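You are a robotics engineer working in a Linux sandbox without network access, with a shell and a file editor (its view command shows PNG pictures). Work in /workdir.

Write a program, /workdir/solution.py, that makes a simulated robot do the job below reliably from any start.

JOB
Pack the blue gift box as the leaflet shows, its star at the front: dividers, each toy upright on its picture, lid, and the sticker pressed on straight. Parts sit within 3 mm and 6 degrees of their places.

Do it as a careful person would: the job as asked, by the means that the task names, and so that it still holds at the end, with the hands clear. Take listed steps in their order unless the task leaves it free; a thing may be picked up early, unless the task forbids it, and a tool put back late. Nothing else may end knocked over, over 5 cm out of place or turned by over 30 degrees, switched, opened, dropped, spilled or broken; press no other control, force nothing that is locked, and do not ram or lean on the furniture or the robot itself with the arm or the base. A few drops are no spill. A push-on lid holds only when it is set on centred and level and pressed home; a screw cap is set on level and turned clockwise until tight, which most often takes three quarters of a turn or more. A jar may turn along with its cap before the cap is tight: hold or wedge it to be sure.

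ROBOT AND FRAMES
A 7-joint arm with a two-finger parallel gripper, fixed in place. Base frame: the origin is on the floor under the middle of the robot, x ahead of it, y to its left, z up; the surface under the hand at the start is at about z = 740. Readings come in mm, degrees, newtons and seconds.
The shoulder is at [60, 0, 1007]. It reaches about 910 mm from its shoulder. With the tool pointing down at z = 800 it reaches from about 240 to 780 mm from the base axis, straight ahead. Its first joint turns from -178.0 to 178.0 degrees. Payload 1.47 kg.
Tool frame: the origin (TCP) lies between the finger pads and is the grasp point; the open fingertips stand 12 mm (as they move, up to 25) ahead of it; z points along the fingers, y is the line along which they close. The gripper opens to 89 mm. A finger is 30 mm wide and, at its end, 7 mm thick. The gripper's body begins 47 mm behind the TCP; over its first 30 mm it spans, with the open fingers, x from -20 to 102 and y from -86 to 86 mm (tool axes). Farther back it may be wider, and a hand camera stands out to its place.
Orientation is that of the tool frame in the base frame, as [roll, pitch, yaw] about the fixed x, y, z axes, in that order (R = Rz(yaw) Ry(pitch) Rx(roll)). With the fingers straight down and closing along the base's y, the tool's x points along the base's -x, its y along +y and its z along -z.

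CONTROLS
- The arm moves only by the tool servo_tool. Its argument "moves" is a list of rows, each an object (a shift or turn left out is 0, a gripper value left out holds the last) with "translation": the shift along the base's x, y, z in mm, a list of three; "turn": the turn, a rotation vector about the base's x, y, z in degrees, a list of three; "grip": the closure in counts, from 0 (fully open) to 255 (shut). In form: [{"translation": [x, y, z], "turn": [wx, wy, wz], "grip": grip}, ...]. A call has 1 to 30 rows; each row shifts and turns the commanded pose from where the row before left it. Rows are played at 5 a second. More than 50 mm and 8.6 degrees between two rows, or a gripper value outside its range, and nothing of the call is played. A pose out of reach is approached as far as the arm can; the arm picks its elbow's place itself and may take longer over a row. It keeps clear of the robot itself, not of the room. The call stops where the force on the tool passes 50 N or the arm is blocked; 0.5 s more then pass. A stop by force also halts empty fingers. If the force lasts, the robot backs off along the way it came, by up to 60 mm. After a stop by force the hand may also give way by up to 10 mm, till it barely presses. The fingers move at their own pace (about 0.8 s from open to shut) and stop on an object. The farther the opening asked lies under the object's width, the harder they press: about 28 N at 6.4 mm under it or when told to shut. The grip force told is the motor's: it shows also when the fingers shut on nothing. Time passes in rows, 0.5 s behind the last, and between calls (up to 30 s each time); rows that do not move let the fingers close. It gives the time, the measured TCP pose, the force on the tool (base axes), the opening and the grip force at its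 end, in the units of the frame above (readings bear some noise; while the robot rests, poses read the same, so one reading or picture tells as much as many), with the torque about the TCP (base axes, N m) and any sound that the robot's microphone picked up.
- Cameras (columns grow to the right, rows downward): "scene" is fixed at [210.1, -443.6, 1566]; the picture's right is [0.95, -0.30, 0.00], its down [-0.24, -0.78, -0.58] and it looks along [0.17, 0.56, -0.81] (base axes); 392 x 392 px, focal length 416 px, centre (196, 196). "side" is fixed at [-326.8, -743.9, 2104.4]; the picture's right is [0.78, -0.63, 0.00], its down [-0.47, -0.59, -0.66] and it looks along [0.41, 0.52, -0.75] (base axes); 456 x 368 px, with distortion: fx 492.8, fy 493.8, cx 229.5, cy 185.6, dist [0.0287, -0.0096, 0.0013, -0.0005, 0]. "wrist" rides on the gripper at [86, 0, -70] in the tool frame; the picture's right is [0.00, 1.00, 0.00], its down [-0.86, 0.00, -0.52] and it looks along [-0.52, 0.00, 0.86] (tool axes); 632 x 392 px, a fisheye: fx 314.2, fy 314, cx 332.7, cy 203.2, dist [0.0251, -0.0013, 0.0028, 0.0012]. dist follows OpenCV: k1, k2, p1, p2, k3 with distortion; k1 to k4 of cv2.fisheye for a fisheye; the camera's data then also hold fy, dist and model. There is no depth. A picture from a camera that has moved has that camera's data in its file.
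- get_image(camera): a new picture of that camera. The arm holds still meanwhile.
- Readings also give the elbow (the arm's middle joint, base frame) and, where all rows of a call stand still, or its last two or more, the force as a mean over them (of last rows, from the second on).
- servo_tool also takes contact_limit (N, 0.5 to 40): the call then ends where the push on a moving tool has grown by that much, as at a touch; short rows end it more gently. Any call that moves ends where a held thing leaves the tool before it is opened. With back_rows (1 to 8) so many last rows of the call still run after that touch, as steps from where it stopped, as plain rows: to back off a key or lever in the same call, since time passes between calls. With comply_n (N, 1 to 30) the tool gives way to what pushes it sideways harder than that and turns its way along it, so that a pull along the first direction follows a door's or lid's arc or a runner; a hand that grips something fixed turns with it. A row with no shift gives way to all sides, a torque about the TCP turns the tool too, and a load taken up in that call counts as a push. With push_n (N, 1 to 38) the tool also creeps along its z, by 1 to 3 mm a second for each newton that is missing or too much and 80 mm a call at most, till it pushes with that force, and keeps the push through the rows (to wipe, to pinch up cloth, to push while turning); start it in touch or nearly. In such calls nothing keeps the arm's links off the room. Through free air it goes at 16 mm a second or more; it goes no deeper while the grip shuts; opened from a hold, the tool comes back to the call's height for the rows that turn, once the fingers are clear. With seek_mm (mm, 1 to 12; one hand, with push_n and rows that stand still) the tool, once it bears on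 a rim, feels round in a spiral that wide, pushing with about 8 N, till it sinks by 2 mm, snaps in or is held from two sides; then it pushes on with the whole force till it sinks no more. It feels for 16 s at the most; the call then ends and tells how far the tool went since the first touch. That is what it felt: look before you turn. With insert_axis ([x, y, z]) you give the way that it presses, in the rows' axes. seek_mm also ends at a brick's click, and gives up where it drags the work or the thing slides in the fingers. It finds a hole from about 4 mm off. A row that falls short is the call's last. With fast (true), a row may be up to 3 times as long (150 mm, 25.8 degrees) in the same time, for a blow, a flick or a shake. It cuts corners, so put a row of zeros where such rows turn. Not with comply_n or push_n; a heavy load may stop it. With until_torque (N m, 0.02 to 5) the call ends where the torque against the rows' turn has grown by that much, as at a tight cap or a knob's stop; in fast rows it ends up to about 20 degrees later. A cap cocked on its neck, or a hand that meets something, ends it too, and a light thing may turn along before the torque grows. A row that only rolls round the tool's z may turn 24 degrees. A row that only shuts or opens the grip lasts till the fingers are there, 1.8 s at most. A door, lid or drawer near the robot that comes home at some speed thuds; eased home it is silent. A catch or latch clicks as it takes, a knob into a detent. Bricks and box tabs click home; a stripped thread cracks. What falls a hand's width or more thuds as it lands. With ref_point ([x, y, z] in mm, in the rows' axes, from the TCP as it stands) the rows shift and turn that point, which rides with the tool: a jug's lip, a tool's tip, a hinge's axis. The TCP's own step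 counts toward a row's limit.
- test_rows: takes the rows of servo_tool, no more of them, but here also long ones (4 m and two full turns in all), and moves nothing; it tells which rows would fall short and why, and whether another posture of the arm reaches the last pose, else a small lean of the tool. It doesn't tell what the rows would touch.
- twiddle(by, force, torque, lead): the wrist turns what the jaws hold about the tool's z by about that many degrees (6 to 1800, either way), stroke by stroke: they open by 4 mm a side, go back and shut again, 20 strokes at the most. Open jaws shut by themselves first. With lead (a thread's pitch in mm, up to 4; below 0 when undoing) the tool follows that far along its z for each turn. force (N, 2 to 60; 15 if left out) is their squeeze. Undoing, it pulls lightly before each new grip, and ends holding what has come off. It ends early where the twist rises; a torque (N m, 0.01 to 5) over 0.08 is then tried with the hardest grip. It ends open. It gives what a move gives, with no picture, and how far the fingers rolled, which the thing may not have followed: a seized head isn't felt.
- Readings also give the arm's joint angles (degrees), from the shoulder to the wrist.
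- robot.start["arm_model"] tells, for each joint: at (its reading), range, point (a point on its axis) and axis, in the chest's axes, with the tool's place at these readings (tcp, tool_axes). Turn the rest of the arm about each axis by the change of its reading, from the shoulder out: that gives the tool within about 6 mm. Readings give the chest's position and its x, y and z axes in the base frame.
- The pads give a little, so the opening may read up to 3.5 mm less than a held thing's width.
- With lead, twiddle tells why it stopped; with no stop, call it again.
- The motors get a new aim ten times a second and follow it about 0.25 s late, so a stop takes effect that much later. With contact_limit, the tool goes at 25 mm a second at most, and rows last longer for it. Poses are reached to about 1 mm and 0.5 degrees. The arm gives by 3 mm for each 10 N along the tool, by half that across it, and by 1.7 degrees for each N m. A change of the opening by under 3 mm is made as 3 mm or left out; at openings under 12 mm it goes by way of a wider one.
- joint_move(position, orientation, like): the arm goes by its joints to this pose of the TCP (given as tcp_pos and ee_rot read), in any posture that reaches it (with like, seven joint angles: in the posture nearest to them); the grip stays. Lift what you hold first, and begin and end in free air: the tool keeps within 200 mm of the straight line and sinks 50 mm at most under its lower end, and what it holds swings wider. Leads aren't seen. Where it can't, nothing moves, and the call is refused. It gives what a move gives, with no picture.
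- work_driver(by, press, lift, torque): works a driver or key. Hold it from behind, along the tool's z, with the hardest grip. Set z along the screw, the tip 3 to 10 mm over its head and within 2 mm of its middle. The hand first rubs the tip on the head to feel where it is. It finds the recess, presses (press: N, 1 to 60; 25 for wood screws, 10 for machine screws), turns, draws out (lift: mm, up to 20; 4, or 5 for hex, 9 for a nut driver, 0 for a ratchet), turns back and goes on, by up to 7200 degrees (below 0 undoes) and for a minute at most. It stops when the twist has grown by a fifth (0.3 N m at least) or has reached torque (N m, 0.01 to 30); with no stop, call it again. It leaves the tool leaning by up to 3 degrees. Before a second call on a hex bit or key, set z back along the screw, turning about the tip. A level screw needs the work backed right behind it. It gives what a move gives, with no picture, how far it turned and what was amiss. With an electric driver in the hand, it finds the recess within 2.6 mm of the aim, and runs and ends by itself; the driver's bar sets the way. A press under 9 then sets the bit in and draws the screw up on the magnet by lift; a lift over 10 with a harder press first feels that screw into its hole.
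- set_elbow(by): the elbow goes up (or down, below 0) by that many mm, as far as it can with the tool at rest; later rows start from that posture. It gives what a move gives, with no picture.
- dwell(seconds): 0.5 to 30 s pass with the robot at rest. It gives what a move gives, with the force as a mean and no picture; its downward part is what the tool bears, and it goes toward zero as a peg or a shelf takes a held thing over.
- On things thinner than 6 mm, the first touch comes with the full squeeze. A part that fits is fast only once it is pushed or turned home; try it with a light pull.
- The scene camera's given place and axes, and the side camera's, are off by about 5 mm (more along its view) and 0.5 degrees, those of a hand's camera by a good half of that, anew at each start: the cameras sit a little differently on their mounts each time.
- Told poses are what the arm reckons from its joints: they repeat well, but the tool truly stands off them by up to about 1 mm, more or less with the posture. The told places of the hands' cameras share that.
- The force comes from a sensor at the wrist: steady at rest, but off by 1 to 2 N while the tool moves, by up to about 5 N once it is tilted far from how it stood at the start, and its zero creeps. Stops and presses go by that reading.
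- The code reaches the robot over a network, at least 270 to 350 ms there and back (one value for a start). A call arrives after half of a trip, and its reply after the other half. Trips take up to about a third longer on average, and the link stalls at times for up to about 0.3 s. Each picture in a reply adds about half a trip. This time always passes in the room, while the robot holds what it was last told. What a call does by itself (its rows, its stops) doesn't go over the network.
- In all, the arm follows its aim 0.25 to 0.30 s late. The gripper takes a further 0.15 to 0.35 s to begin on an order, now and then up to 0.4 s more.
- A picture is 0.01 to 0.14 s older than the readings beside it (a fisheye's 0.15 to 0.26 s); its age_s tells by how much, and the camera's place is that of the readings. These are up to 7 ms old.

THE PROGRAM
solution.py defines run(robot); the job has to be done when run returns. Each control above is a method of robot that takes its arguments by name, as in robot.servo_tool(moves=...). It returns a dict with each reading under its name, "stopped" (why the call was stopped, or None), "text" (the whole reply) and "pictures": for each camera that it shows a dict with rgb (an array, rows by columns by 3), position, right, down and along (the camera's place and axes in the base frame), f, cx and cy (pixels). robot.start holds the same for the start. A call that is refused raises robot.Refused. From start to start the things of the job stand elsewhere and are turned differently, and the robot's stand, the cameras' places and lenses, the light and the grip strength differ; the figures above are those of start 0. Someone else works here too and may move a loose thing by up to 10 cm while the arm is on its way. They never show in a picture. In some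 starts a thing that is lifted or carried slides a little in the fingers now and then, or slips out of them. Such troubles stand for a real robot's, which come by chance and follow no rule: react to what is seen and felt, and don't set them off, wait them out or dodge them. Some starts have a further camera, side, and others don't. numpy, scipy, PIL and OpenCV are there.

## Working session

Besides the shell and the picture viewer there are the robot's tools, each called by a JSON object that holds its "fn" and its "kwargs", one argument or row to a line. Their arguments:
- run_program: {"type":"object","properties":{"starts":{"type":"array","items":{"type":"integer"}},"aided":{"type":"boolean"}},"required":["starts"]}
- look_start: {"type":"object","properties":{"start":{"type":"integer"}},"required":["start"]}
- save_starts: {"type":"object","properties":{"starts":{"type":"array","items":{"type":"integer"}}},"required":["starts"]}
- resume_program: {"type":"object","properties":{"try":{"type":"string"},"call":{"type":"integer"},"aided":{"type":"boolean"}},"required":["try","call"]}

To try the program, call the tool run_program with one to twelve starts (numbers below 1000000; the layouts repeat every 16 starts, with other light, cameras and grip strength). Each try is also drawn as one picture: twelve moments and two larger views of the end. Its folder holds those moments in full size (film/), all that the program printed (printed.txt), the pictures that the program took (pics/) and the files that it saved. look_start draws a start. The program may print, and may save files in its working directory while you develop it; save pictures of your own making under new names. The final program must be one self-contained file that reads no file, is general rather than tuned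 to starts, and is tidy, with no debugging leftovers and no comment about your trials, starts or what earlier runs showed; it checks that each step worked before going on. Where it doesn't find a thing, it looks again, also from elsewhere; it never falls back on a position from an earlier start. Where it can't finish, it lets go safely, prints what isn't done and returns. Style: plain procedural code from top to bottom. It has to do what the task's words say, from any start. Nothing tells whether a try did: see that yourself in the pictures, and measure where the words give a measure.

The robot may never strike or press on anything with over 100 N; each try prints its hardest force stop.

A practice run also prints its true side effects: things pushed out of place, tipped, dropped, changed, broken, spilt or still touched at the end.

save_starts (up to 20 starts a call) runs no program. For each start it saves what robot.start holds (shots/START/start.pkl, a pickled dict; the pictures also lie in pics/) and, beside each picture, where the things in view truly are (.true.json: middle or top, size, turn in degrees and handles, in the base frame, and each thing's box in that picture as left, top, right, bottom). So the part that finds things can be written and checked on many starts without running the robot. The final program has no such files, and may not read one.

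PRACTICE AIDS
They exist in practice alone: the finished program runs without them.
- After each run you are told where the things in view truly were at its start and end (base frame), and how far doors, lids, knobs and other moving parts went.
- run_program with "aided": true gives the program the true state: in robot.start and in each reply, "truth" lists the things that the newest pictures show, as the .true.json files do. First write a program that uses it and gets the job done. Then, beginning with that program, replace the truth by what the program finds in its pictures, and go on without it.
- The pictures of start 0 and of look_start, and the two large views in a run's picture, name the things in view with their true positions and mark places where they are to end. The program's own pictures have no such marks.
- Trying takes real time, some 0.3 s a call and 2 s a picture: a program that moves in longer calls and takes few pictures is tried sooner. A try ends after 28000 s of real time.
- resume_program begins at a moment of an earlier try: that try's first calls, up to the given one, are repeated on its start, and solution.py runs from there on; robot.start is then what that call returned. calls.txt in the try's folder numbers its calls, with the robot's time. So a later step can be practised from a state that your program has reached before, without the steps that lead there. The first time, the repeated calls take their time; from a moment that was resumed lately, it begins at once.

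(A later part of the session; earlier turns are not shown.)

```bash
cd /workdir; cat src/d_move.py src/e_plan.py
```

```text
# ---------------------------------------------------------------- moving

def pointing(yaw, pitch=0.0):
    """Tool axes with the fingers down and the camera looking toward yaw; pitch raises its gaze."""
    return about_z(yaw) @ turn([0, -pitch, 0]) @ np.diag([-1.0, 1.0, -1.0])


def polar(angle, radius, height):
    return np.append(SHOULDER[:2], W['table'] + height) + about_z(angle)[:, 0] * radius


def camera_at(place, height, axes):
    """The tool pose that has the camera at a height straight above a place."""
    return np.append(place[:2], W['table'] + height) - axes @ (CAMERA[0] + W['mount'][:3]), axes


def overhead(place, height, offset, pitch):
    """A tool pose from which the camera gazes at a place; offset is its yaw against the bearing."""
    axes = pointing(bearing(place) + offset, pitch)
    gaze = axes @ CAMERA[1][:, 2]
    return camera_at(place + gaze * (height - 30) / gaze[2], height, axes)


def tips_at(place, axes, width):
    """The tool pose that has the fingertips at a place."""
    return place - tip_reach(width) * axes[:, 2], axes


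def roll(pose):
    """About what the last joint reads at a tool pose."""
    return wrap(bearing(pose[0]) - heading(pose[1][:, 1]) - 90)


def easy_yaw(place, yaw):
    """Of yaw and its opposite, the one that keeps the last joint nearer its middle."""
    return yaw + 180 * (abs(roll((place, pointing(yaw)))) > 90)


def stretch(pose):
    """How far the wrist is from the shoulder at a tool pose."""
    along = pose[1][:, 2]
    flange = pose[0] - 247 * along - SHOULDER
    return np.linalg.norm(flange - 76 * unit(flange - along * (flange @ along)))


def reachable(pose):
    """The pose, drawn in toward the robot as far as the arm needs."""
    while stretch(pose) > 638:
        pose = pose[0] - 3 * about_z(bearing(pose[0]))[:, 0], pose[1]
    return pose


def note(reply, asked=None):
    """Keeps the readings and the pose that the arm is commanded to, and notices a lost load. True where nothing stopped."""
    pose = np.array(reply['tcp_pos'], float), Rotation.from_euler('xyz', reply['ee_rot'], True).as_matrix()
    arrived = asked and not reply['stopped'] and np.less(apart(pose, asked), (2.5, 1.5)).all()
    ARM.update(pose=pose, aim=asked if arrived else pose, width=reply['width'])
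    if LOAD and (ARM['width'] < LOAD['narrowest'] or 'left the tool' in str(reply['stopped'])):
        kind = LOAD['kind']
        W['seen'][kind] = upright(*outward(pose, LOAD['held'][0])[:2], 26)
        W['fallen'].add(kind)
        LOAD.clear()
        raise Trouble(f'the {kind} slipped out of the fingers')
    return not reply['stopped']


def follow(robot, poses, step, **limits):
    """Goes through the poses on straight lines, step mm to a row. True where nothing stopped the tool."""
    rows = []
    for start, end in zip([ARM['aim']] + poses, poses):
        shift = end[0] - start[0]
        spin = Rotation.from_matrix(end[1] @ start[1].T).as_rotvec(degrees=True)
        count = int(max(np.linalg.norm(shift) / step, np.linalg.norm(spin) / 8)) + 1
        rows += [{'translation': (shift / count).tolist(), 'turn': (spin / count).tolist()}] * count
    return all(note(robot.servo_tool(moves=rows[k:k + 30], **limits), poses[-1]) for k in range(0, len(rows), 30))


def move(robot, pose, step=45.0, **limits):
    return follow(robot, [pose], step, **limits)


def lift(robot, height, step=45.0, **limits):
    return move(robot, reachable(raised(ARM['aim'], height)), step, **limits)


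def grip(robot, opening):
    counts = np.interp(opening, [0, 6.1, 10.7, 22.1, 32.8, 44.1, 66.8, 88.8], [255, 240, 224, 192, 160, 128, 64, 0])
    note(robot.servo_tool(moves=[{'grip': round(float(counts))}]), ARM['aim'])


def open_to(robot, opening):
    """Sets the opening of fingers that hold nothing."""
    if not LOAD and abs(ARM['width'] - opening) > 2:
        grip(robot, opening)


def swing(robot, pose):
    """Goes by the joints, on an arc about the robot, and ends with the elbow up."""
    sweep = bearing(pose[0]) - bearing(ARM['pose'][0])
    legs = int(abs(sweep) / 75) + 1
    for leg in range(1, legs + 1):
        back = sweep * (leg / legs - 1)
        radius = np.hypot(*(pose[0] - SHOULDER)[:2]) if leg == legs else 430
        stop = polar(bearing(pose[0]) + back, radius, pose[0][2] - W['table']), about_z(back) @ pose[1]
        like = [bearing(stop[0]), 10, 0, 115, 0, 60, roll(stop)]
        angles = Rotation.from_matrix(stop[1]).as_euler('xyz', degrees=True)
        try:
            clear = note(robot.joint_move(position=stop[0].tolist(), orientation=angles.tolist(),
                                          like=[float(angle) for angle in like]), stop)
        except robot.Refused:
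            clear = move(robot, stop)
        require(clear, 'the arm met something on its way')


def carry(robot, pose):
    """Takes the load straight across, at a calm pace, and turns it the way that the last joint allows."""
    start, level = ARM['aim'], max(ARM['aim'][0][2], pose[0][2])
    spin = bearing(pose[0]) - bearing(start[0]) - roll(pose) + roll(start)
    legs = [(start[0] + share * (pose[0] - start[0]), about_z(spin * (share - 1)) @ pose[1]) for share in (1 / 3, 2 / 3, 1)]
    path = [reachable(raised(stop, level - stop[0][2])) for stop in [start] + legs]
    require(follow(robot, path, 25), 'the arm met something on its way')


def travel(robot, pose):
    """Goes to a pose above the things on the table."""
    distance, angle = apart(ARM['pose'], pose)
    if LOAD and (distance > 40 or angle > 20):
        carry(robot, pose)
    elif distance > 130 or angle > 45:
        level = W['table'] + 190
        if ARM['pose'][0][2] < level - 15:
            lift(robot, level - ARM['pose'][0][2])
        swing(robot, reachable(raised(pose, max(level - pose[0][2], 0))))
    require(move(robot, reachable(pose)), 'the arm met something on its way')


def look(robot):
    return make_view(robot.get_image(camera='wrist')['pictures']['wrist'], ARM['width'])


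def look_from(robot, pose):
    travel(robot, pose)
    return look(robot)


# ---------------------------------------------------------------- choosing a hold

def obstacles(kind, near):
    """Points on what stands about a place, apart from the thing of this kind, from its upper outlines down."""
    ring = np.array([about_z(angle)[:, 0] * 15 for angle in range(0, 360, 20)]) + 24 * UP
    shapes = {'box': np.vstack([frame_marks(88, 79), frame_marks(85, 76)]) + 62 * UP,
              'lid': np.vstack([frame_marks(45, 10) + 44 * UP, grid(range(-91, 92, 13), range(-81, 82, 9), (22,))]),
              'sticker': np.vstack([frame_marks(22, 28), grid(range(-56, 57, 14), range(-3, 108, 11))]),
              'leaflet': np.vstack([grid(range(-230, 231, 20), (0.3 * z - 150,), (z,)) for z in range(50, 301, 50)])}
    shapes.update({name: grid(np.linspace(-length / 2, length / 2, 40), (0,)) for name, (length, _, _) in DIVIDERS.items()})
    rack = grid(range(-48, 49, 12), (-17, -6, 6, 17), (-23,))
    tops = np.vstack([outward(pose, shapes.get(name, ring)) for name, pose in W['seen'].items() if name != kind]
                     + [outward(pose, rack) for name, pose in W['home'].items() if name in DIVIDERS])
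    points = np.vstack([tops - drop * UP for drop in range(0, 60, 12)])
    points = points[points[:, 2] > W['table'] + 4]
    return points[np.argsort(np.linalg.norm((points - near)[:, :2], axis=1))[:3000]]


def clearance(tool, opening, points):
    """How far the hand at a pose stays from the points; below zero where they are in its way."""
    x, y, z = inward(tool, points).T
    tip, half = tip_reach(opening), opening / 2
    parts = ((0, 15, half + 7, tip), (0, 15, half + 11.5, tip - 17), (0, 16, half + 17, tip - 38), (0, 18, half + 28, tip - 48),
             (41, 61, 60 + 0.6 * half, -47), (0, 46, 46, -77))
    gaps = np.array([[abs(x - middle) - long, abs(y) - wide, z - front] for middle, long, wide, front in parts])
    return (np.linalg.norm(np.maximum(gaps, 0), axis=1) + np.minimum(gaps.max(1), 0)).min()


def awkwardness(tool, opening, around):
    """What speaks against a tool pose: things near the hand, the limits of the arm, and grasps that failed there."""
    gap = clearance(tool, opening, around)
    strain = max(205 - stretch(tool), stretch(raised(tool, 30)) - 638, 0)
    twist = max(abs(roll(tool)) - 150 + (180 - tilt(tool)) / 1.5, 0)
    failures = sum(abs(place - tool[0]).max() < 12 and abs(axes - tool[1]).max() < 0.3 for place, axes in W['failed'])
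    return (max(12 - gap, 0) ** 2 + 50 * max(1.5 - gap, 0) + 3 * strain + strain ** 2 / 3 + 20 * twist
            + abs(roll(tool)) / 30 + 80 * failures)


def steep_enough(axes):
    return axes[2, 2] < -0.56 and PITCHES[0] <= -np.degrees(np.arcsin(axes[2, 0])) <= PITCHES[1]


def backed(tool, distance):
    """The tool pose a distance higher up, in the plane between the fingers."""
    return tool[0] + distance * unit(UP - tool[1][:, 1] * tool[1][2, 1]), tool[1]


def tip_height(tool, opening):
    """The height of the fingertips' lowest corner."""
    return outward(tool, grid((-15, 15), (-opening / 2 - 7, opening / 2 + 7), (tip_reach(opening),)))[:, 2].min()


def kept_above(tool, opening, level):
    return backed(tool, max(level - tip_height(tool, opening), 0) / np.sqrt(1 - tool[1][2, 1] ** 2))


def bite(tool, width, points):
    """How far inside the outline of the pads the deepest of these points lies."""
    x, _, z = inward(tool, points).T
    return np.minimum(15 - abs(x), tip_reach(width) - z).max()


def toy_width(kind, low, high):
    return 2 * np.interp(np.arange(low, high), *np.array(TOYS[kind][0]).T, right=0).max()


def toy_grasp(kind, pose):
    """The grasp of a standing toy, and its opening, that keeps the hand clear of the neighbours and the arm at ease."""
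    height = GRIP_HEIGHT.get(kind, 37.5)
    tips, width = pose[0] + (height - 26) * UP, toy_width(kind, height, 52)
    around = obstacles(kind, tips)
    around = around[(around[:, 2] > tips[2] - 15) & (np.linalg.norm(around - tips, axis=1) < 220)]
    around = np.vstack([around, tips - 100 * UP])
    front = heading(W['seen']['box'][1][:, 0])
    options = []
    for yaw, pitch, lean in product(range(0, 360, 15), (0, -7, 7, -14, 14, -21, 21, -28), (0, -6, 6)):
        axes = pointing(front + yaw, pitch) @ turn([lean, 0, 0])
        for spare, aside in product((14, 8), (0, -6, 6) if within_box(tips) and yaw % 90 == 0 else (0,)):
            grasp = tips_at(tips + aside * pointing(front + yaw)[:, 0], axes, width)
            cost = awkwardness(grasp, width + spare, around) + abs(pitch) + 5 * abs(lean) - 5 * spare + 5 * abs(aside)
            options.append(((grasp, width + spare), -cost))
    return ranked(options)[0][0]


def toy_holds(kind, pose):
    """The ways to take a toy that lies or leans, across its axis or from end to end: (path, opening, toy's pose, cost)."""
    pose = pose[0], about_z(heading(pose[1][:, 2])) @ turn([0, tilt(pose), 0])
    level = toy_foot(kind, pose) + 1
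    for height, spin, slant in product((42, 26, 11), range(0, 360, 15), range(-180, 180, 10)):
        axes = pose[1] @ pointing(spin, slant)
        if steep_enough(axes) and (height - 26) * np.cos(np.radians(slant)) > -3:
            width, core = toy_width(kind, height - 12, height + 12), outward(pose, grid((0,), (0,), height - np.r_[20:33:2]))
            stands = PITCHES[0] - 10 < slant < PITCHES[1] + 10
            for depth, spare in product((6, 12), (7, 14)):
                tool = kept_above(tips_at(core[3] + depth * axes[:, 2], axes, width), width + spare, level)
                depth = bite(tool, width, core)
                if depth > 3.5:
                    cost = 100 * (not stands) + max(abs(slant) - 50, 0) / 4 + 15 * (height != 42) - 4 * min(depth, 8) - 3 * spare
                    yield [backed(tool, 45), tool], width + spare, turned(pose, spin * UP), cost + (180 - tilt(tool)) / 4
    length = TOYS[kind][0][-1][0]
    middle = outward(pose, (0, 0, length / 2 - 26))
    for spin, side, aside in product(range(0, 360, 10), (90, -90), (0, -8, 8)):
        axes = pose[1] @ about_z(spin) @ turn([side, 0, 0])
        if steep_enough(axes):
            tool = kept_above(tips_at(middle + axes @ [aside, 0, 9], axes, length), length + 10, level)
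            if bite(tool, length, outward(pose, [(0, 0, length - 26)])) > 4:
                yield [backed(tool, 45), tool], length + 10, pose, 120 + abs(aside) + (180 - tilt(tool)) / 4


def scoop(edge, along, twist, side, pitch):
    """The path on which the fingers get a divider's edge between them and raise it by twist; and that edge's pose then."""
    risen = compose(turned(nudged(edge, -36 * np.eye(6)[2]), [twist, 0, 0]), (36 * UP, np.eye(3)))
    axes = risen[1] @ pointing(side, pitch)
    entry = tips_at(outward(edge, (along, 0, 0)) - risen[1] @ [0, 0.13 * twist, 11], axes, 3)
    return [(entry[0] + 35 * risen[1][:, 2], axes), entry, tips_at(outward(risen, (along, 0, -12)), axes, 3)], risen


def divider_holds(kind, pose):
    """The ways to take a divider, by its faces at either edge or across its width: (path, opening, its pose, cost)."""
    for along, side, pitch in product(np.linspace(-1, 1, 7) * (DIVIDERS[kind][0] / 2 - 10), (0, 180), range(-45, 46, 15)):
        cost = abs(along) / 2 + abs(pitch) / 2
        for upper, twist in product((True, False), range(-45, 46, 15)):
            edge = pose if upper else other_edge(pose)
            path, risen = scoop(edge, along, twist, side, pitch)
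            opening = 16 + abs(twist) / 4.5
            if steep_enough(path[1][1]) and tilt(risen) <= tilt(edge) + 1 and tip_height(path[1], opening) > W['table'] + 1:
                yield path, opening, risen if upper else other_edge(risen), cost + abs(twist) / 2 + 200 * (not upper)
        for face, twist in product((90, -90), range(-20, 21, 10)):
            axes = pose[1] @ turn([face + twist, 0, 0]) @ pointing(side, pitch)
            if steep_enough(axes):
                tips = outward(pose, (along, 0, -18)) + (1.5 + 0.32 * abs(twist)) * axes[:, 2]
                tool = kept_above(tips_at(tips, axes, 36), 40, W['table'] - 0.3)
                edges = [outward(pose, grid(along + np.r_[-15:16:3], (0,), (z,))) for z in (0, -36)]
                if min(bite(tool, 36, points) for points in edges) > 0.5:
                    deeper = kept_above(backed(tool, -3.5), 40, W['table'] - 0.3)
                    yield [backed(tool, 30), tool, deeper], 46, pose, cost + 70 + 3 * abs(twist)


def best_hold(kind, holds, around):
    """Of the holds, the one that suits hand and arm best: (path, opening, the thing's pose, clearance)."""
    rated = [((path, opening, pose, clearance(path[1], opening, around)), -cost - awkwardness(path[1], opening, around))
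             for path, opening, pose, cost in holds]
    require(rated, f'the {kind} lies where the hand cannot take it')
    return ranked(rated)[0][0]
```

```bash
cd /workdir; cat src/e_steps.py
```

```text
# ---------------------------------------------------------------- finding things

def survey(robot, radius, side):
    """Pictures all round the front of the robot, looking along the arc to one side."""
    open_to(robot, 89)
    angles = sorted(range(-40, 111, 30), reverse=bool(bearing(ARM['pose'][0]) > 35))
    return [look_from(robot, (polar(angle, radius, 315), pointing(angle + 90 * side, -10))) for angle in angles]


def views_about(robot, place, height):
    open_to(robot, 89)
    return [look_from(robot, overhead(place, height, offset, -8)) for offset in (90, 180, -90, 0)]


def outlooks(robot, kind):
    """Ever wider sets of pictures: about the place where a thing was last seen, then of the whole table."""
    yield views_about(robot, W['seen'][kind][0], 320) if kind in W['seen'] else W['survey']
    for radius, side in ((430, -1), (560, 1)):
        W['survey'] = survey(robot, radius, side)
        yield W['survey']


def footprints(kind):
    """The ground that other things cover, where kind is not to be sought."""
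    return [(pose, FOOTPRINTS[name]) for name, pose in W['seen'].items() if name in FOOTPRINTS and name != kind
            and not (name in DIVIDERS and within_box(pose[0]))]


def guesses(robot, kind):
    """Places to try for a thing: where it was last seen, then what more and more pictures show."""
    if kind in W['seen'] and kind not in W['fallen']:
        yield W['seen'][kind]
    elif kind in DIVIDERS and kind in W['home']:
        yield W['home'][kind]
    if kind in ('box', 'sticker'):
        for views in outlooks(robot, kind):
            yield from [pose for pose, _ in seek(views, kind, footprints(kind))[:2]]
    else:
        yield recover(robot, kind)


def locate(robot, kind, stand, opening):
    """Finds a thing and ends with the hand at stand(pose) above it. Gives its pose as seen from there, and the view."""
    for pose in guesses(robot, kind):
        open_to(robot, opening)
        for _ in range(3):
            guess = pose
            view = look_from(robot, stand(guess))
            pose = refit(view, kind, guess)
            if pose is None:
                break
            if np.less_equal(apart(pose, guess), (6, 4)).all():
                W['fallen'].discard(kind)
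                return pose, view
    raise Trouble(f'the {kind} was not found')


def study_table(robot):
    """Finds everything. The box is measured from all sides and felt, and with it the camera's mount."""
    W['survey'] = survey(robot, 430, -1)
    for box in guesses(robot, 'box'):
        views = [look_from(robot, overhead(box[0], *stand)) for stand in
                 ((260, -60, 0), (230, -90, -30), (260, -180, 0), (340, -180, 0), (330, -270, -30), (260, -300, 0))]
        box, agreement = fit_edges(views, box_edges, box, (15, 15, 5, 0, 0, 5, 4, 4, 4, 0.4, 0.4, 0.4), 16)
        W['mount'] = np.zeros(6)
        if agreement > 0.75:
            floor = press(robot, outward(box, (0, 0, 4)), heading(box[1][:, 0]), 4, 80)
            again = refit(look_from(robot, overhead(box[0], 260, -180, 0)), 'box', box)
            require(abs(floor) < 8 and again and apart(again, box)[0] < 10, 'the floor of the box was not felt')
            box, _ = fit_edges(views, box_edges, raised(box, floor), (15, 15, 0, 0, 0, 5, 4, 4, 4, 0.4, 0.4, 0.4), 16)
            W['table'] = box[0][2]
            W['seen']['box'], W['cells'] = read_floor(views + W['survey'], box)
            break
    require('box' in W['seen'], 'the box was not found')
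    W['seen']['leaflet'] = nudged(scan(views + W['survey'], 'leaflet', 1)[0][0], 150 * np.eye(6)[1])
    for kind in ['lid', 'sticker', *TOYS, *DIVIDERS]:
        found = [(pose, score - max(np.linalg.norm(pose[0] - box[0]) - 500, 0) / 1000)
                 for pose, score in seek(W['survey'] + (views if kind in TOYS else []), kind, footprints(kind))]
        if found:
            W['seen'][kind] = W['home'][kind] = ranked(found)[0][0]


def front_kept(box):
    """A new pose of the box, with the front that is nearest to the last one."""
    return box[0], box[1] @ about_z(180 * (box[1][:, 0] @ W['seen']['box'][1][:, 0] < 0))


def keep_box(box):
    """Notes a new pose of the box. What is packed goes along."""
    shift = compose(front_kept(box), inverse(W['seen']['box']))
    packed = {kind: compose(shift, pose) for kind, pose in W['seen'].items() if within_box(pose[0])}
    W['seen'].update(packed, box=front_kept(box))


def find_box(robot):
    keep_box(locate(robot, 'box', lambda box: overhead(box[0], 250, -180, 0), 89)[0])


def box_stayed(view):
    """Notes the box's pose in a view. True where it is about where it was."""
    last = W['seen']['box']
    box = refit(view, 'box', last)
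    if box:
        keep_box(box)
    return bool(box) and apart(box, last)[0] < 5


def holds(robot, check, *arguments):
    """Makes a check by touch. Where it fails the box may have been moved, so that is found anew for a second one."""
    if check(robot, *arguments):
        return True
    find_box(robot)
    return check(robot, *arguments)


def in_box(x, y, z, yaw):
    """A place in the box's frame, turned by yaw or its opposite, whichever suits the arm."""
    box = W['seen']['box']
    front = heading(box[1][:, 0])
    return np.array([x, y, z], float), about_z(easy_yaw(outward(box, (x, y, z)), front + yaw) - front)


# ---------------------------------------------------------------- taking and placing

def from_above(place, grasp):
    """For an upright thing at a place: its pose once the fingers have squared it, and the path to the grasp."""
    across = grasp[1][:, 1]
    along = unit(np.cross(across, UP))
    place = place - across * (across @ (place - grasp[0]))
    return (place, np.array([along, across, np.cross(along, across)]).T), [raised(grasp, 28), grasp]


def seize(robot, kind, pose, path, narrowest):
    """Goes along a path and grips the thing, which then has this pose."""
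    opening = ARM['width']
    travel(robot, raised(path[0], 32))
    move(robot, path[0])
    W['failed'].append(path[1])
    if not follow(robot, path[1:], 5, contact_limit=6):
        require(apart(ARM['pose'], path[-1])[0] < 4.5, f'the fingers met something at the {kind}')
        lift(robot, 1.5)
    grip(robot, 0)
    require(narrowest < ARM['width'] < opening - 3, f'the fingers missed the {kind}')
    W['failed'].clear()
    LOAD.update(kind=kind, narrowest=narrowest, source=ARM['aim'], held=compose(inverse(ARM['aim']), pose))


def take(robot, kind, pose, path, narrowest):
    seize(robot, kind, pose, path, narrowest)
    lift(robot, 30, 8)
    lift(robot, 52, 20)


def let_go(robot, wider):
    LOAD.clear()
    open_to(robot, ARM['width'] + wider)
    lift(robot, 28, 10)
    lift(robot, 50)


def sink(robot, pose):
    """Lowers the tool to a pose and on until it bears. Gives how far above the pose it stopped."""
    if move(robot, raised(pose, 6), 3, contact_limit=5):
        move(robot, raised(pose, -6), 1.5, contact_limit=5)
    return ARM['pose'][0][2] - pose[0][2]


def free_hand(robot):
    """Sets a load down where it was taken, and leaves the hand above the things. It keeps the sticker."""
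    if LOAD.get('kind') == 'sticker':
        lift(robot, 60, 5)
        return
    if LOAD:
        source = LOAD['source']
        lift(robot, max(source[0][2] + 75 - ARM['pose'][0][2], 0), 15)
        travel(robot, raised(source, 75))
        sink(robot, source)
    let_go(robot, 10)


def goal(place):
    """The tool pose that has the load at a place in the box's frame."""
    return compose(compose(W['seen']['box'], place), inverse(LOAD['held']))


def measure_load(view):
    """Corrects the pose of the load in the tool's frame."""
    if LOAD['kind'] not in TOYS:
        spread = (6, 2, 6, 4, 4, 3) if LOAD['kind'] == 'lid' else (6, 1, 0, 0, 0, 0)
        pose = refit(view, LOAD['kind'], compose(view['tool'], LOAD['held']), spread, 24)
        if pose:
            LOAD['held'] = compose(inverse(view['tool']), pose)


def line_up(robot, place, hover):
    """Hovers above a place in the box's frame, and measures from there the load and, unless that hides it, the box."""
    for _ in range(4):
        before = goal(place)
        view = look_from(robot, raised(before, hover))
        measure_load(view)
        box = W['seen']['box'] if LOAD['kind'] == 'lid' else refit(view, 'box', W['seen']['box'])
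        if box is None:
            find_box(robot)
        else:
            keep_box(box)
            if apart(goal(place), before)[0] < 12:
                return
    raise Trouble('the box would not stay in place')


def press(robot, place, yaw, force, hover):
    """Presses on a place with the shut fingertips, from a height and back. Gives how far above it they stopped."""
    pose = tips_at(place, pointing(easy_yaw(place, yaw)), 0)
    open_to(robot, 0)
    travel(robot, raised(pose, hover))
    if move(robot, raised(pose, 3), 5, contact_limit=force):
        move(robot, raised(pose, -4 - force * 0.35), 1, contact_limit=force)
    height = ARM['pose'][0][2] - pose[0][2]
    lift(robot, hover - height)
    return height


# ---------------------------------------------------------------- dividers

def divider_grasp(pose):
    return tips_at(pose[0] - 16.5 * UP, pointing(easy_yaw(pose[0], heading(pose[1][:, 0])), -12), 3)


def slip_between_walls(robot, place):
    """Dips the divider's near end into the box, leads it to the wall and levels it. True where it is between the walls."""
    corner = np.array([-DIVIDERS[LOAD['kind']][0] / 2, 0, -36])

    def dipped(gap, height, slope):
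        axes = turn([0, -slope, 0])
        return goal(compose(place, (corner + [gap, 0, height] - axes @ corner, axes)))

    move(robot, dipped(2.5, 66, 4))
    return follow(robot, [dipped(2.5, 50, 4), dipped(-0.7, 50, 4), dipped(-1.9, 50, 0)], 1.5, contact_limit=5)


def divider_seated(robot, kind, place):
    """Presses near both ends of a divider's place. True where its top edge is felt there."""
    top = compose(W['seen']['box'], place)
    spots = outward(top, grid((27 - DIVIDERS[kind][0] / 2, DIVIDERS[kind][0] / 2 - 27), (0,)))
    return max(abs(press(robot, spot, heading(top[1][:, 0]), 6, 45)) for spot in spots) < 3


def slide_down(robot, place):
    """Lowers the divider from between the walls into its guides. True where it went down."""
    for aside, slid in ((0, 7), (0, 11), (0.8, 12), (-0.8, 16)):
        view = look(robot)
        measure_load(view)
        if not box_stayed(view):
            break
        aim = goal(nudged(place, np.array([0, aside, 0, 0, 0, 0])))
        move(robot, raised(aim, 43), 3, contact_limit=5)
        height = sink(robot, aim)
        if height < slid:
            return True
        lift(robot, 50 - height, 5)
    return False


def fit_divider(robot, kind):
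    pose, _ = locate(robot, kind, lambda guess: raised(divider_grasp(guess), 90), 20)
    W['seen'][kind] = pose
    if abs(pose[0][2] - W['table'] - 41) < 0.5 and not within_box(pose[0]):
        W['home'][kind] = pose
    take(robot, kind, *from_above(pose[0], divider_grasp(pose)), 1.5)
    x, y, yaw = DIVIDERS[kind][2]
    place = in_box(x, y, 40, yaw)
    for _ in range(3):
        line_up(robot, place, 92)
        if slip_between_walls(robot, place) and slide_down(robot, place):
            W['seen'][kind] = compose(W['seen']['box'], place)
            let_go(robot, 10)
            require(holds(robot, divider_seated, kind, place), f'the {kind} is not down in its guides')
            return
        lift(robot, 40, 10)
    raise Trouble(f'the {kind} would not go in')


# ---------------------------------------------------------------- toys

def find_toy(robot, kind):
    """Looks straight down on a toy. Gives the way from where it stands to its place in the box."""
    def stand(guess):
        tool = camera_at(guess[0], 210, pointing(heading(toy_grasp(kind, guess)[0][1][:, 1]) - 90, -15))
        return tool if stretch(tool) < 638 else camera_at(guess[0], 210, pointing(bearing(guess[0]) + 150, -15))

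    pose, view = locate(robot, kind, stand, 60)
    if within_box(pose[0]) and not box_stayed(view):
        find_box(robot)
    W['seen'][kind] = pose
    return outward(W['seen']['box'], (*W['cells'][kind], 30)) - pose[0]


def toy_place(kind):
    """A toy's place in the box. The fingers close along a wall, and in a corner they lean away from the other."""
    x, y = W['cells'][kind]
    place = in_box(x, y, 30, 0 if 76 - abs(y) > 85 - abs(x) else 90)
    lean = np.clip(toy_width(kind, GRIP_HEIGHT.get(kind, 37.5), 52) / 2 - 10.5, 0, 5) if x and y else 0
    axes = turn([0, -np.sign(x) * lean, 0])
    return place[0] + W['aims'][kind] - 26 * UP + 26 * axes[:, 2], axes @ place[1]


def check_toy(robot, kind):
    """Looks at a toy that was let go in its cell. A small miss shifts the aim for the next time."""
    W['seen'][kind] = compose(W['seen']['box'], (np.array([*W['cells'][kind], 30]), np.eye(3)))
    way = find_toy(robot, kind)
    if np.linalg.norm(way) < 5:
        W['aims'][kind] += 0.6 * way @ W['seen']['box'][1]
    require(np.linalg.norm(way) < 2.3, f'the {kind} is not on its picture')


def pack_toy(robot, kind):
    if np.linalg.norm(find_toy(robot, kind)) < 2.3:
        return
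    grasp, opening = toy_grasp(kind, W['seen'][kind])
    open_to(robot, opening)
    take(robot, kind, *from_above(W['seen'][kind][0], grasp), 6)
    place = toy_place(kind)
    for _ in range(2):
        line_up(robot, place, 85)
        move(robot, raised(goal(place), 62))
        height = sink(robot, goal(place))
        if height < 16:
            let_go(robot, 8)
            return check_toy(robot, kind)
        lift(robot, 70 - height, 10)
    raise Trouble(f'the {kind} would not go in')


# ---------------------------------------------------------------- lid

def lid_grasp(pose):
    """The grasp across the bow's knot, leaning as far as the arm's reach needs."""
    yaw = easy_yaw(pose[0], heading(pose[1][:, 0]))
    for pitch in range(0, -36, -5):
        grasp = tips_at(outward(pose, (0, 0, 25.5 + 15 * np.sin(np.radians(-pitch)))), pointing(yaw, pitch), 19)
        if stretch(raised(grasp, 30)) < 638:
            break
    return grasp


def lid_seated(robot):
    """Presses on the bow's knot, harder if need be. True where the lid is right down."""
    box = W['seen']['box']
    return any(abs(press(robot, outward(box, (0, 0, 83)), heading(box[1][:, 0]), force, 35)) < 1.5 for force in (20, 36))


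def press_lid(robot):
    require(holds(robot, lid_seated), 'the lid is not right down')


def close_lid(robot):
    if 'lid' in W['fallen']:
        recover(robot, 'lid')
        for kind in W['cells']:
            persist(robot, pack_toy, kind)
    find_box(robot)
    pose, _ = locate(robot, 'lid', lambda guess: raised(lid_grasp(guess), 110), 36)
    W['seen']['lid'] = W['home']['lid'] = pose
    take(robot, 'lid', *from_above(pose[0], lid_grasp(pose)), 12)
    place = in_box(0, 0, 43, 0)
    for aside in ((0, 0), (0, 0), (1, 1), (-1, -1), (1, -1), (-1, 1)):
        line_up(robot, place, 60)
        aim = goal(nudged(place, np.array([*aside, 0, 0, 0, 0])))
        move(robot, raised(aim, 30))
        height = sink(robot, aim)
        if height < 15:
            let_go(robot, 16)
            del W['seen']['lid']
            W['closed'] = True
            return
        lift(robot, 35 - height, 10)
    raise Trouble('the lid would not go on')


# ---------------------------------------------------------------- sticker

def pinch(frame, along, height, lean):
    """A tool pose with the fingertips over a frame's y axis, their faces across it, leaning to point along it."""
    return compose(frame, tips_at(np.array([0, along, height]), turn([lean, 0, 0]) @ pointing(W['flip']), 3))


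def sticker_place(box):
    return compose(front_kept(box), (np.array([53, -47, 65.5]), np.eye(3)))


def over_feeder(sticker):
    """A stand above the sticker, with the hand that way round in which its last joint suits the feeder and the lid."""
    def strain(flip):
        at_feeder, at_lid = (abs(roll((pose[0], pose[1] @ pointing(flip))))
                             for pose in (sticker, sticker_place(W['seen']['box'])))
        return max(at_feeder, at_lid - 30)

    W['flip'] = min((0, 180), key=strain)
    return pinch(sticker, -10, 85, 0)


def peel_sticker(robot):
    """Scoops the overhanging end up on one finger, pinches it and peels the sticker off its feeder."""
    sticker, _ = locate(robot, 'sticker', over_feeder, 32)
    W['seen']['sticker'] = sticker
    open_to(robot, 18)
    move(robot, pinch(sticker, -38, 40, 42))
    require(move(robot, pinch(sticker, -38, -2, 42), 5, contact_limit=8), 'the hand met something at the feeder')
    follow(robot, [pinch(sticker, -15.6, -2, 42), pinch(sticker, -13, 4, 42)], 2)
    grip(robot, 0)
    move(robot, pinch(sticker, -21, 36, 42), 3)
    follow(robot, [pinch(sticker, -21, 96, 42), pinch(sticker, -21, 110, 10)], 10)
    require(refit(look(robot), 'sticker', sticker, STANDING, 8) is None, 'the sticker stayed on its feeder')
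    LOAD.update(kind='sticker', narrowest=-1, held=(42 * UP, np.eye(3)))


def rolling_out(frame):
    """Tool poses that lay the hanging sticker down while its free edge stays in place."""
    slopes = np.radians([(80, 80), (65, 70), (45, 58), (20, 41), (0, 28), (0, -5)])
    return [pinch(frame, 26.6 - 18.7 * np.cos(pair).sum(), 8.5 + 18.7 * np.sin(pair).sum(), 10) for pair in slopes]


def roll_out(robot):
    """Rolls the sticker out on the lid, anew where it lies off its place. Gives the frame in which it was laid."""
    seat = np.zeros(3), np.eye(3)
    for _ in range(4):
        keep_box(locate(robot, 'box', lambda box: raised(rolling_out(sticker_place(box))[0], 35), 0)[0])
        frame = compose(sticker_place(W['seen']['box']), seat)
        path = rolling_out(frame)
        if not box_stayed(look_from(robot, raised(path[0], 6))):
            continue
        follow(robot, path, 2, contact_limit=3)
        view = look(robot)
        if box_stayed(view):
            laid = refit(view, 'free end', sticker_place(W['seen']['box']), (5, 5, 0, 0, 0, 1), 10)
            if not laid or apart(laid, sticker_place(W['seen']['box']))[0] < 2.8:
                return frame
            seat = compose(inverse(laid), frame)
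        follow(robot, path[-2::-1] + [raised(path[0], 10)], 1)
    raise Trouble('the sticker would not lie on its place')


def lay_sticker(robot):
    """Puts the sticker on the lid. One finger holds it down while the other comes off its glue."""
    if not LOAD:
        peel_sticker(robot)
    frame = roll_out(robot)
    LOAD.clear()
    grip(robot, 18)
    follow(robot, [pinch(frame, -15, 3, 0), pinch(frame, -16, -8, 0)], 1.5, contact_limit=8)
    let_go(robot, 22)


def find_sticker(robot):
    """Looks down on the closed box. Gives the sticker's pose."""
    box, view = locate(robot, 'box', lambda guess: overhead(sticker_place(guess)[0], 220, -180, -15), 89)
    keep_box(box)
    sticker = refit(view, 'sticker', sticker_place(box))
    require(sticker, 'the sticker is not on the lid')
    return sticker


def press_sticker(robot):
    """Presses the sticker on all over, and tries the lid once more."""
    before = find_sticker(robot)
    for spot in outward(before, grid((-7, 7), (20, 7, -7, -20))):
        require(abs(press(robot, spot, heading(before[1][:, 0]), 12, 25)) < 3, 'the sticker was not felt')
    press_lid(robot)
    after = find_sticker(robot)
    require(apart(before, after)[0] < 12, 'the box moved under the fingers')
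    return np.less(apart(after, sticker_place(W['seen']['box'])), (3, 6)).all()
```

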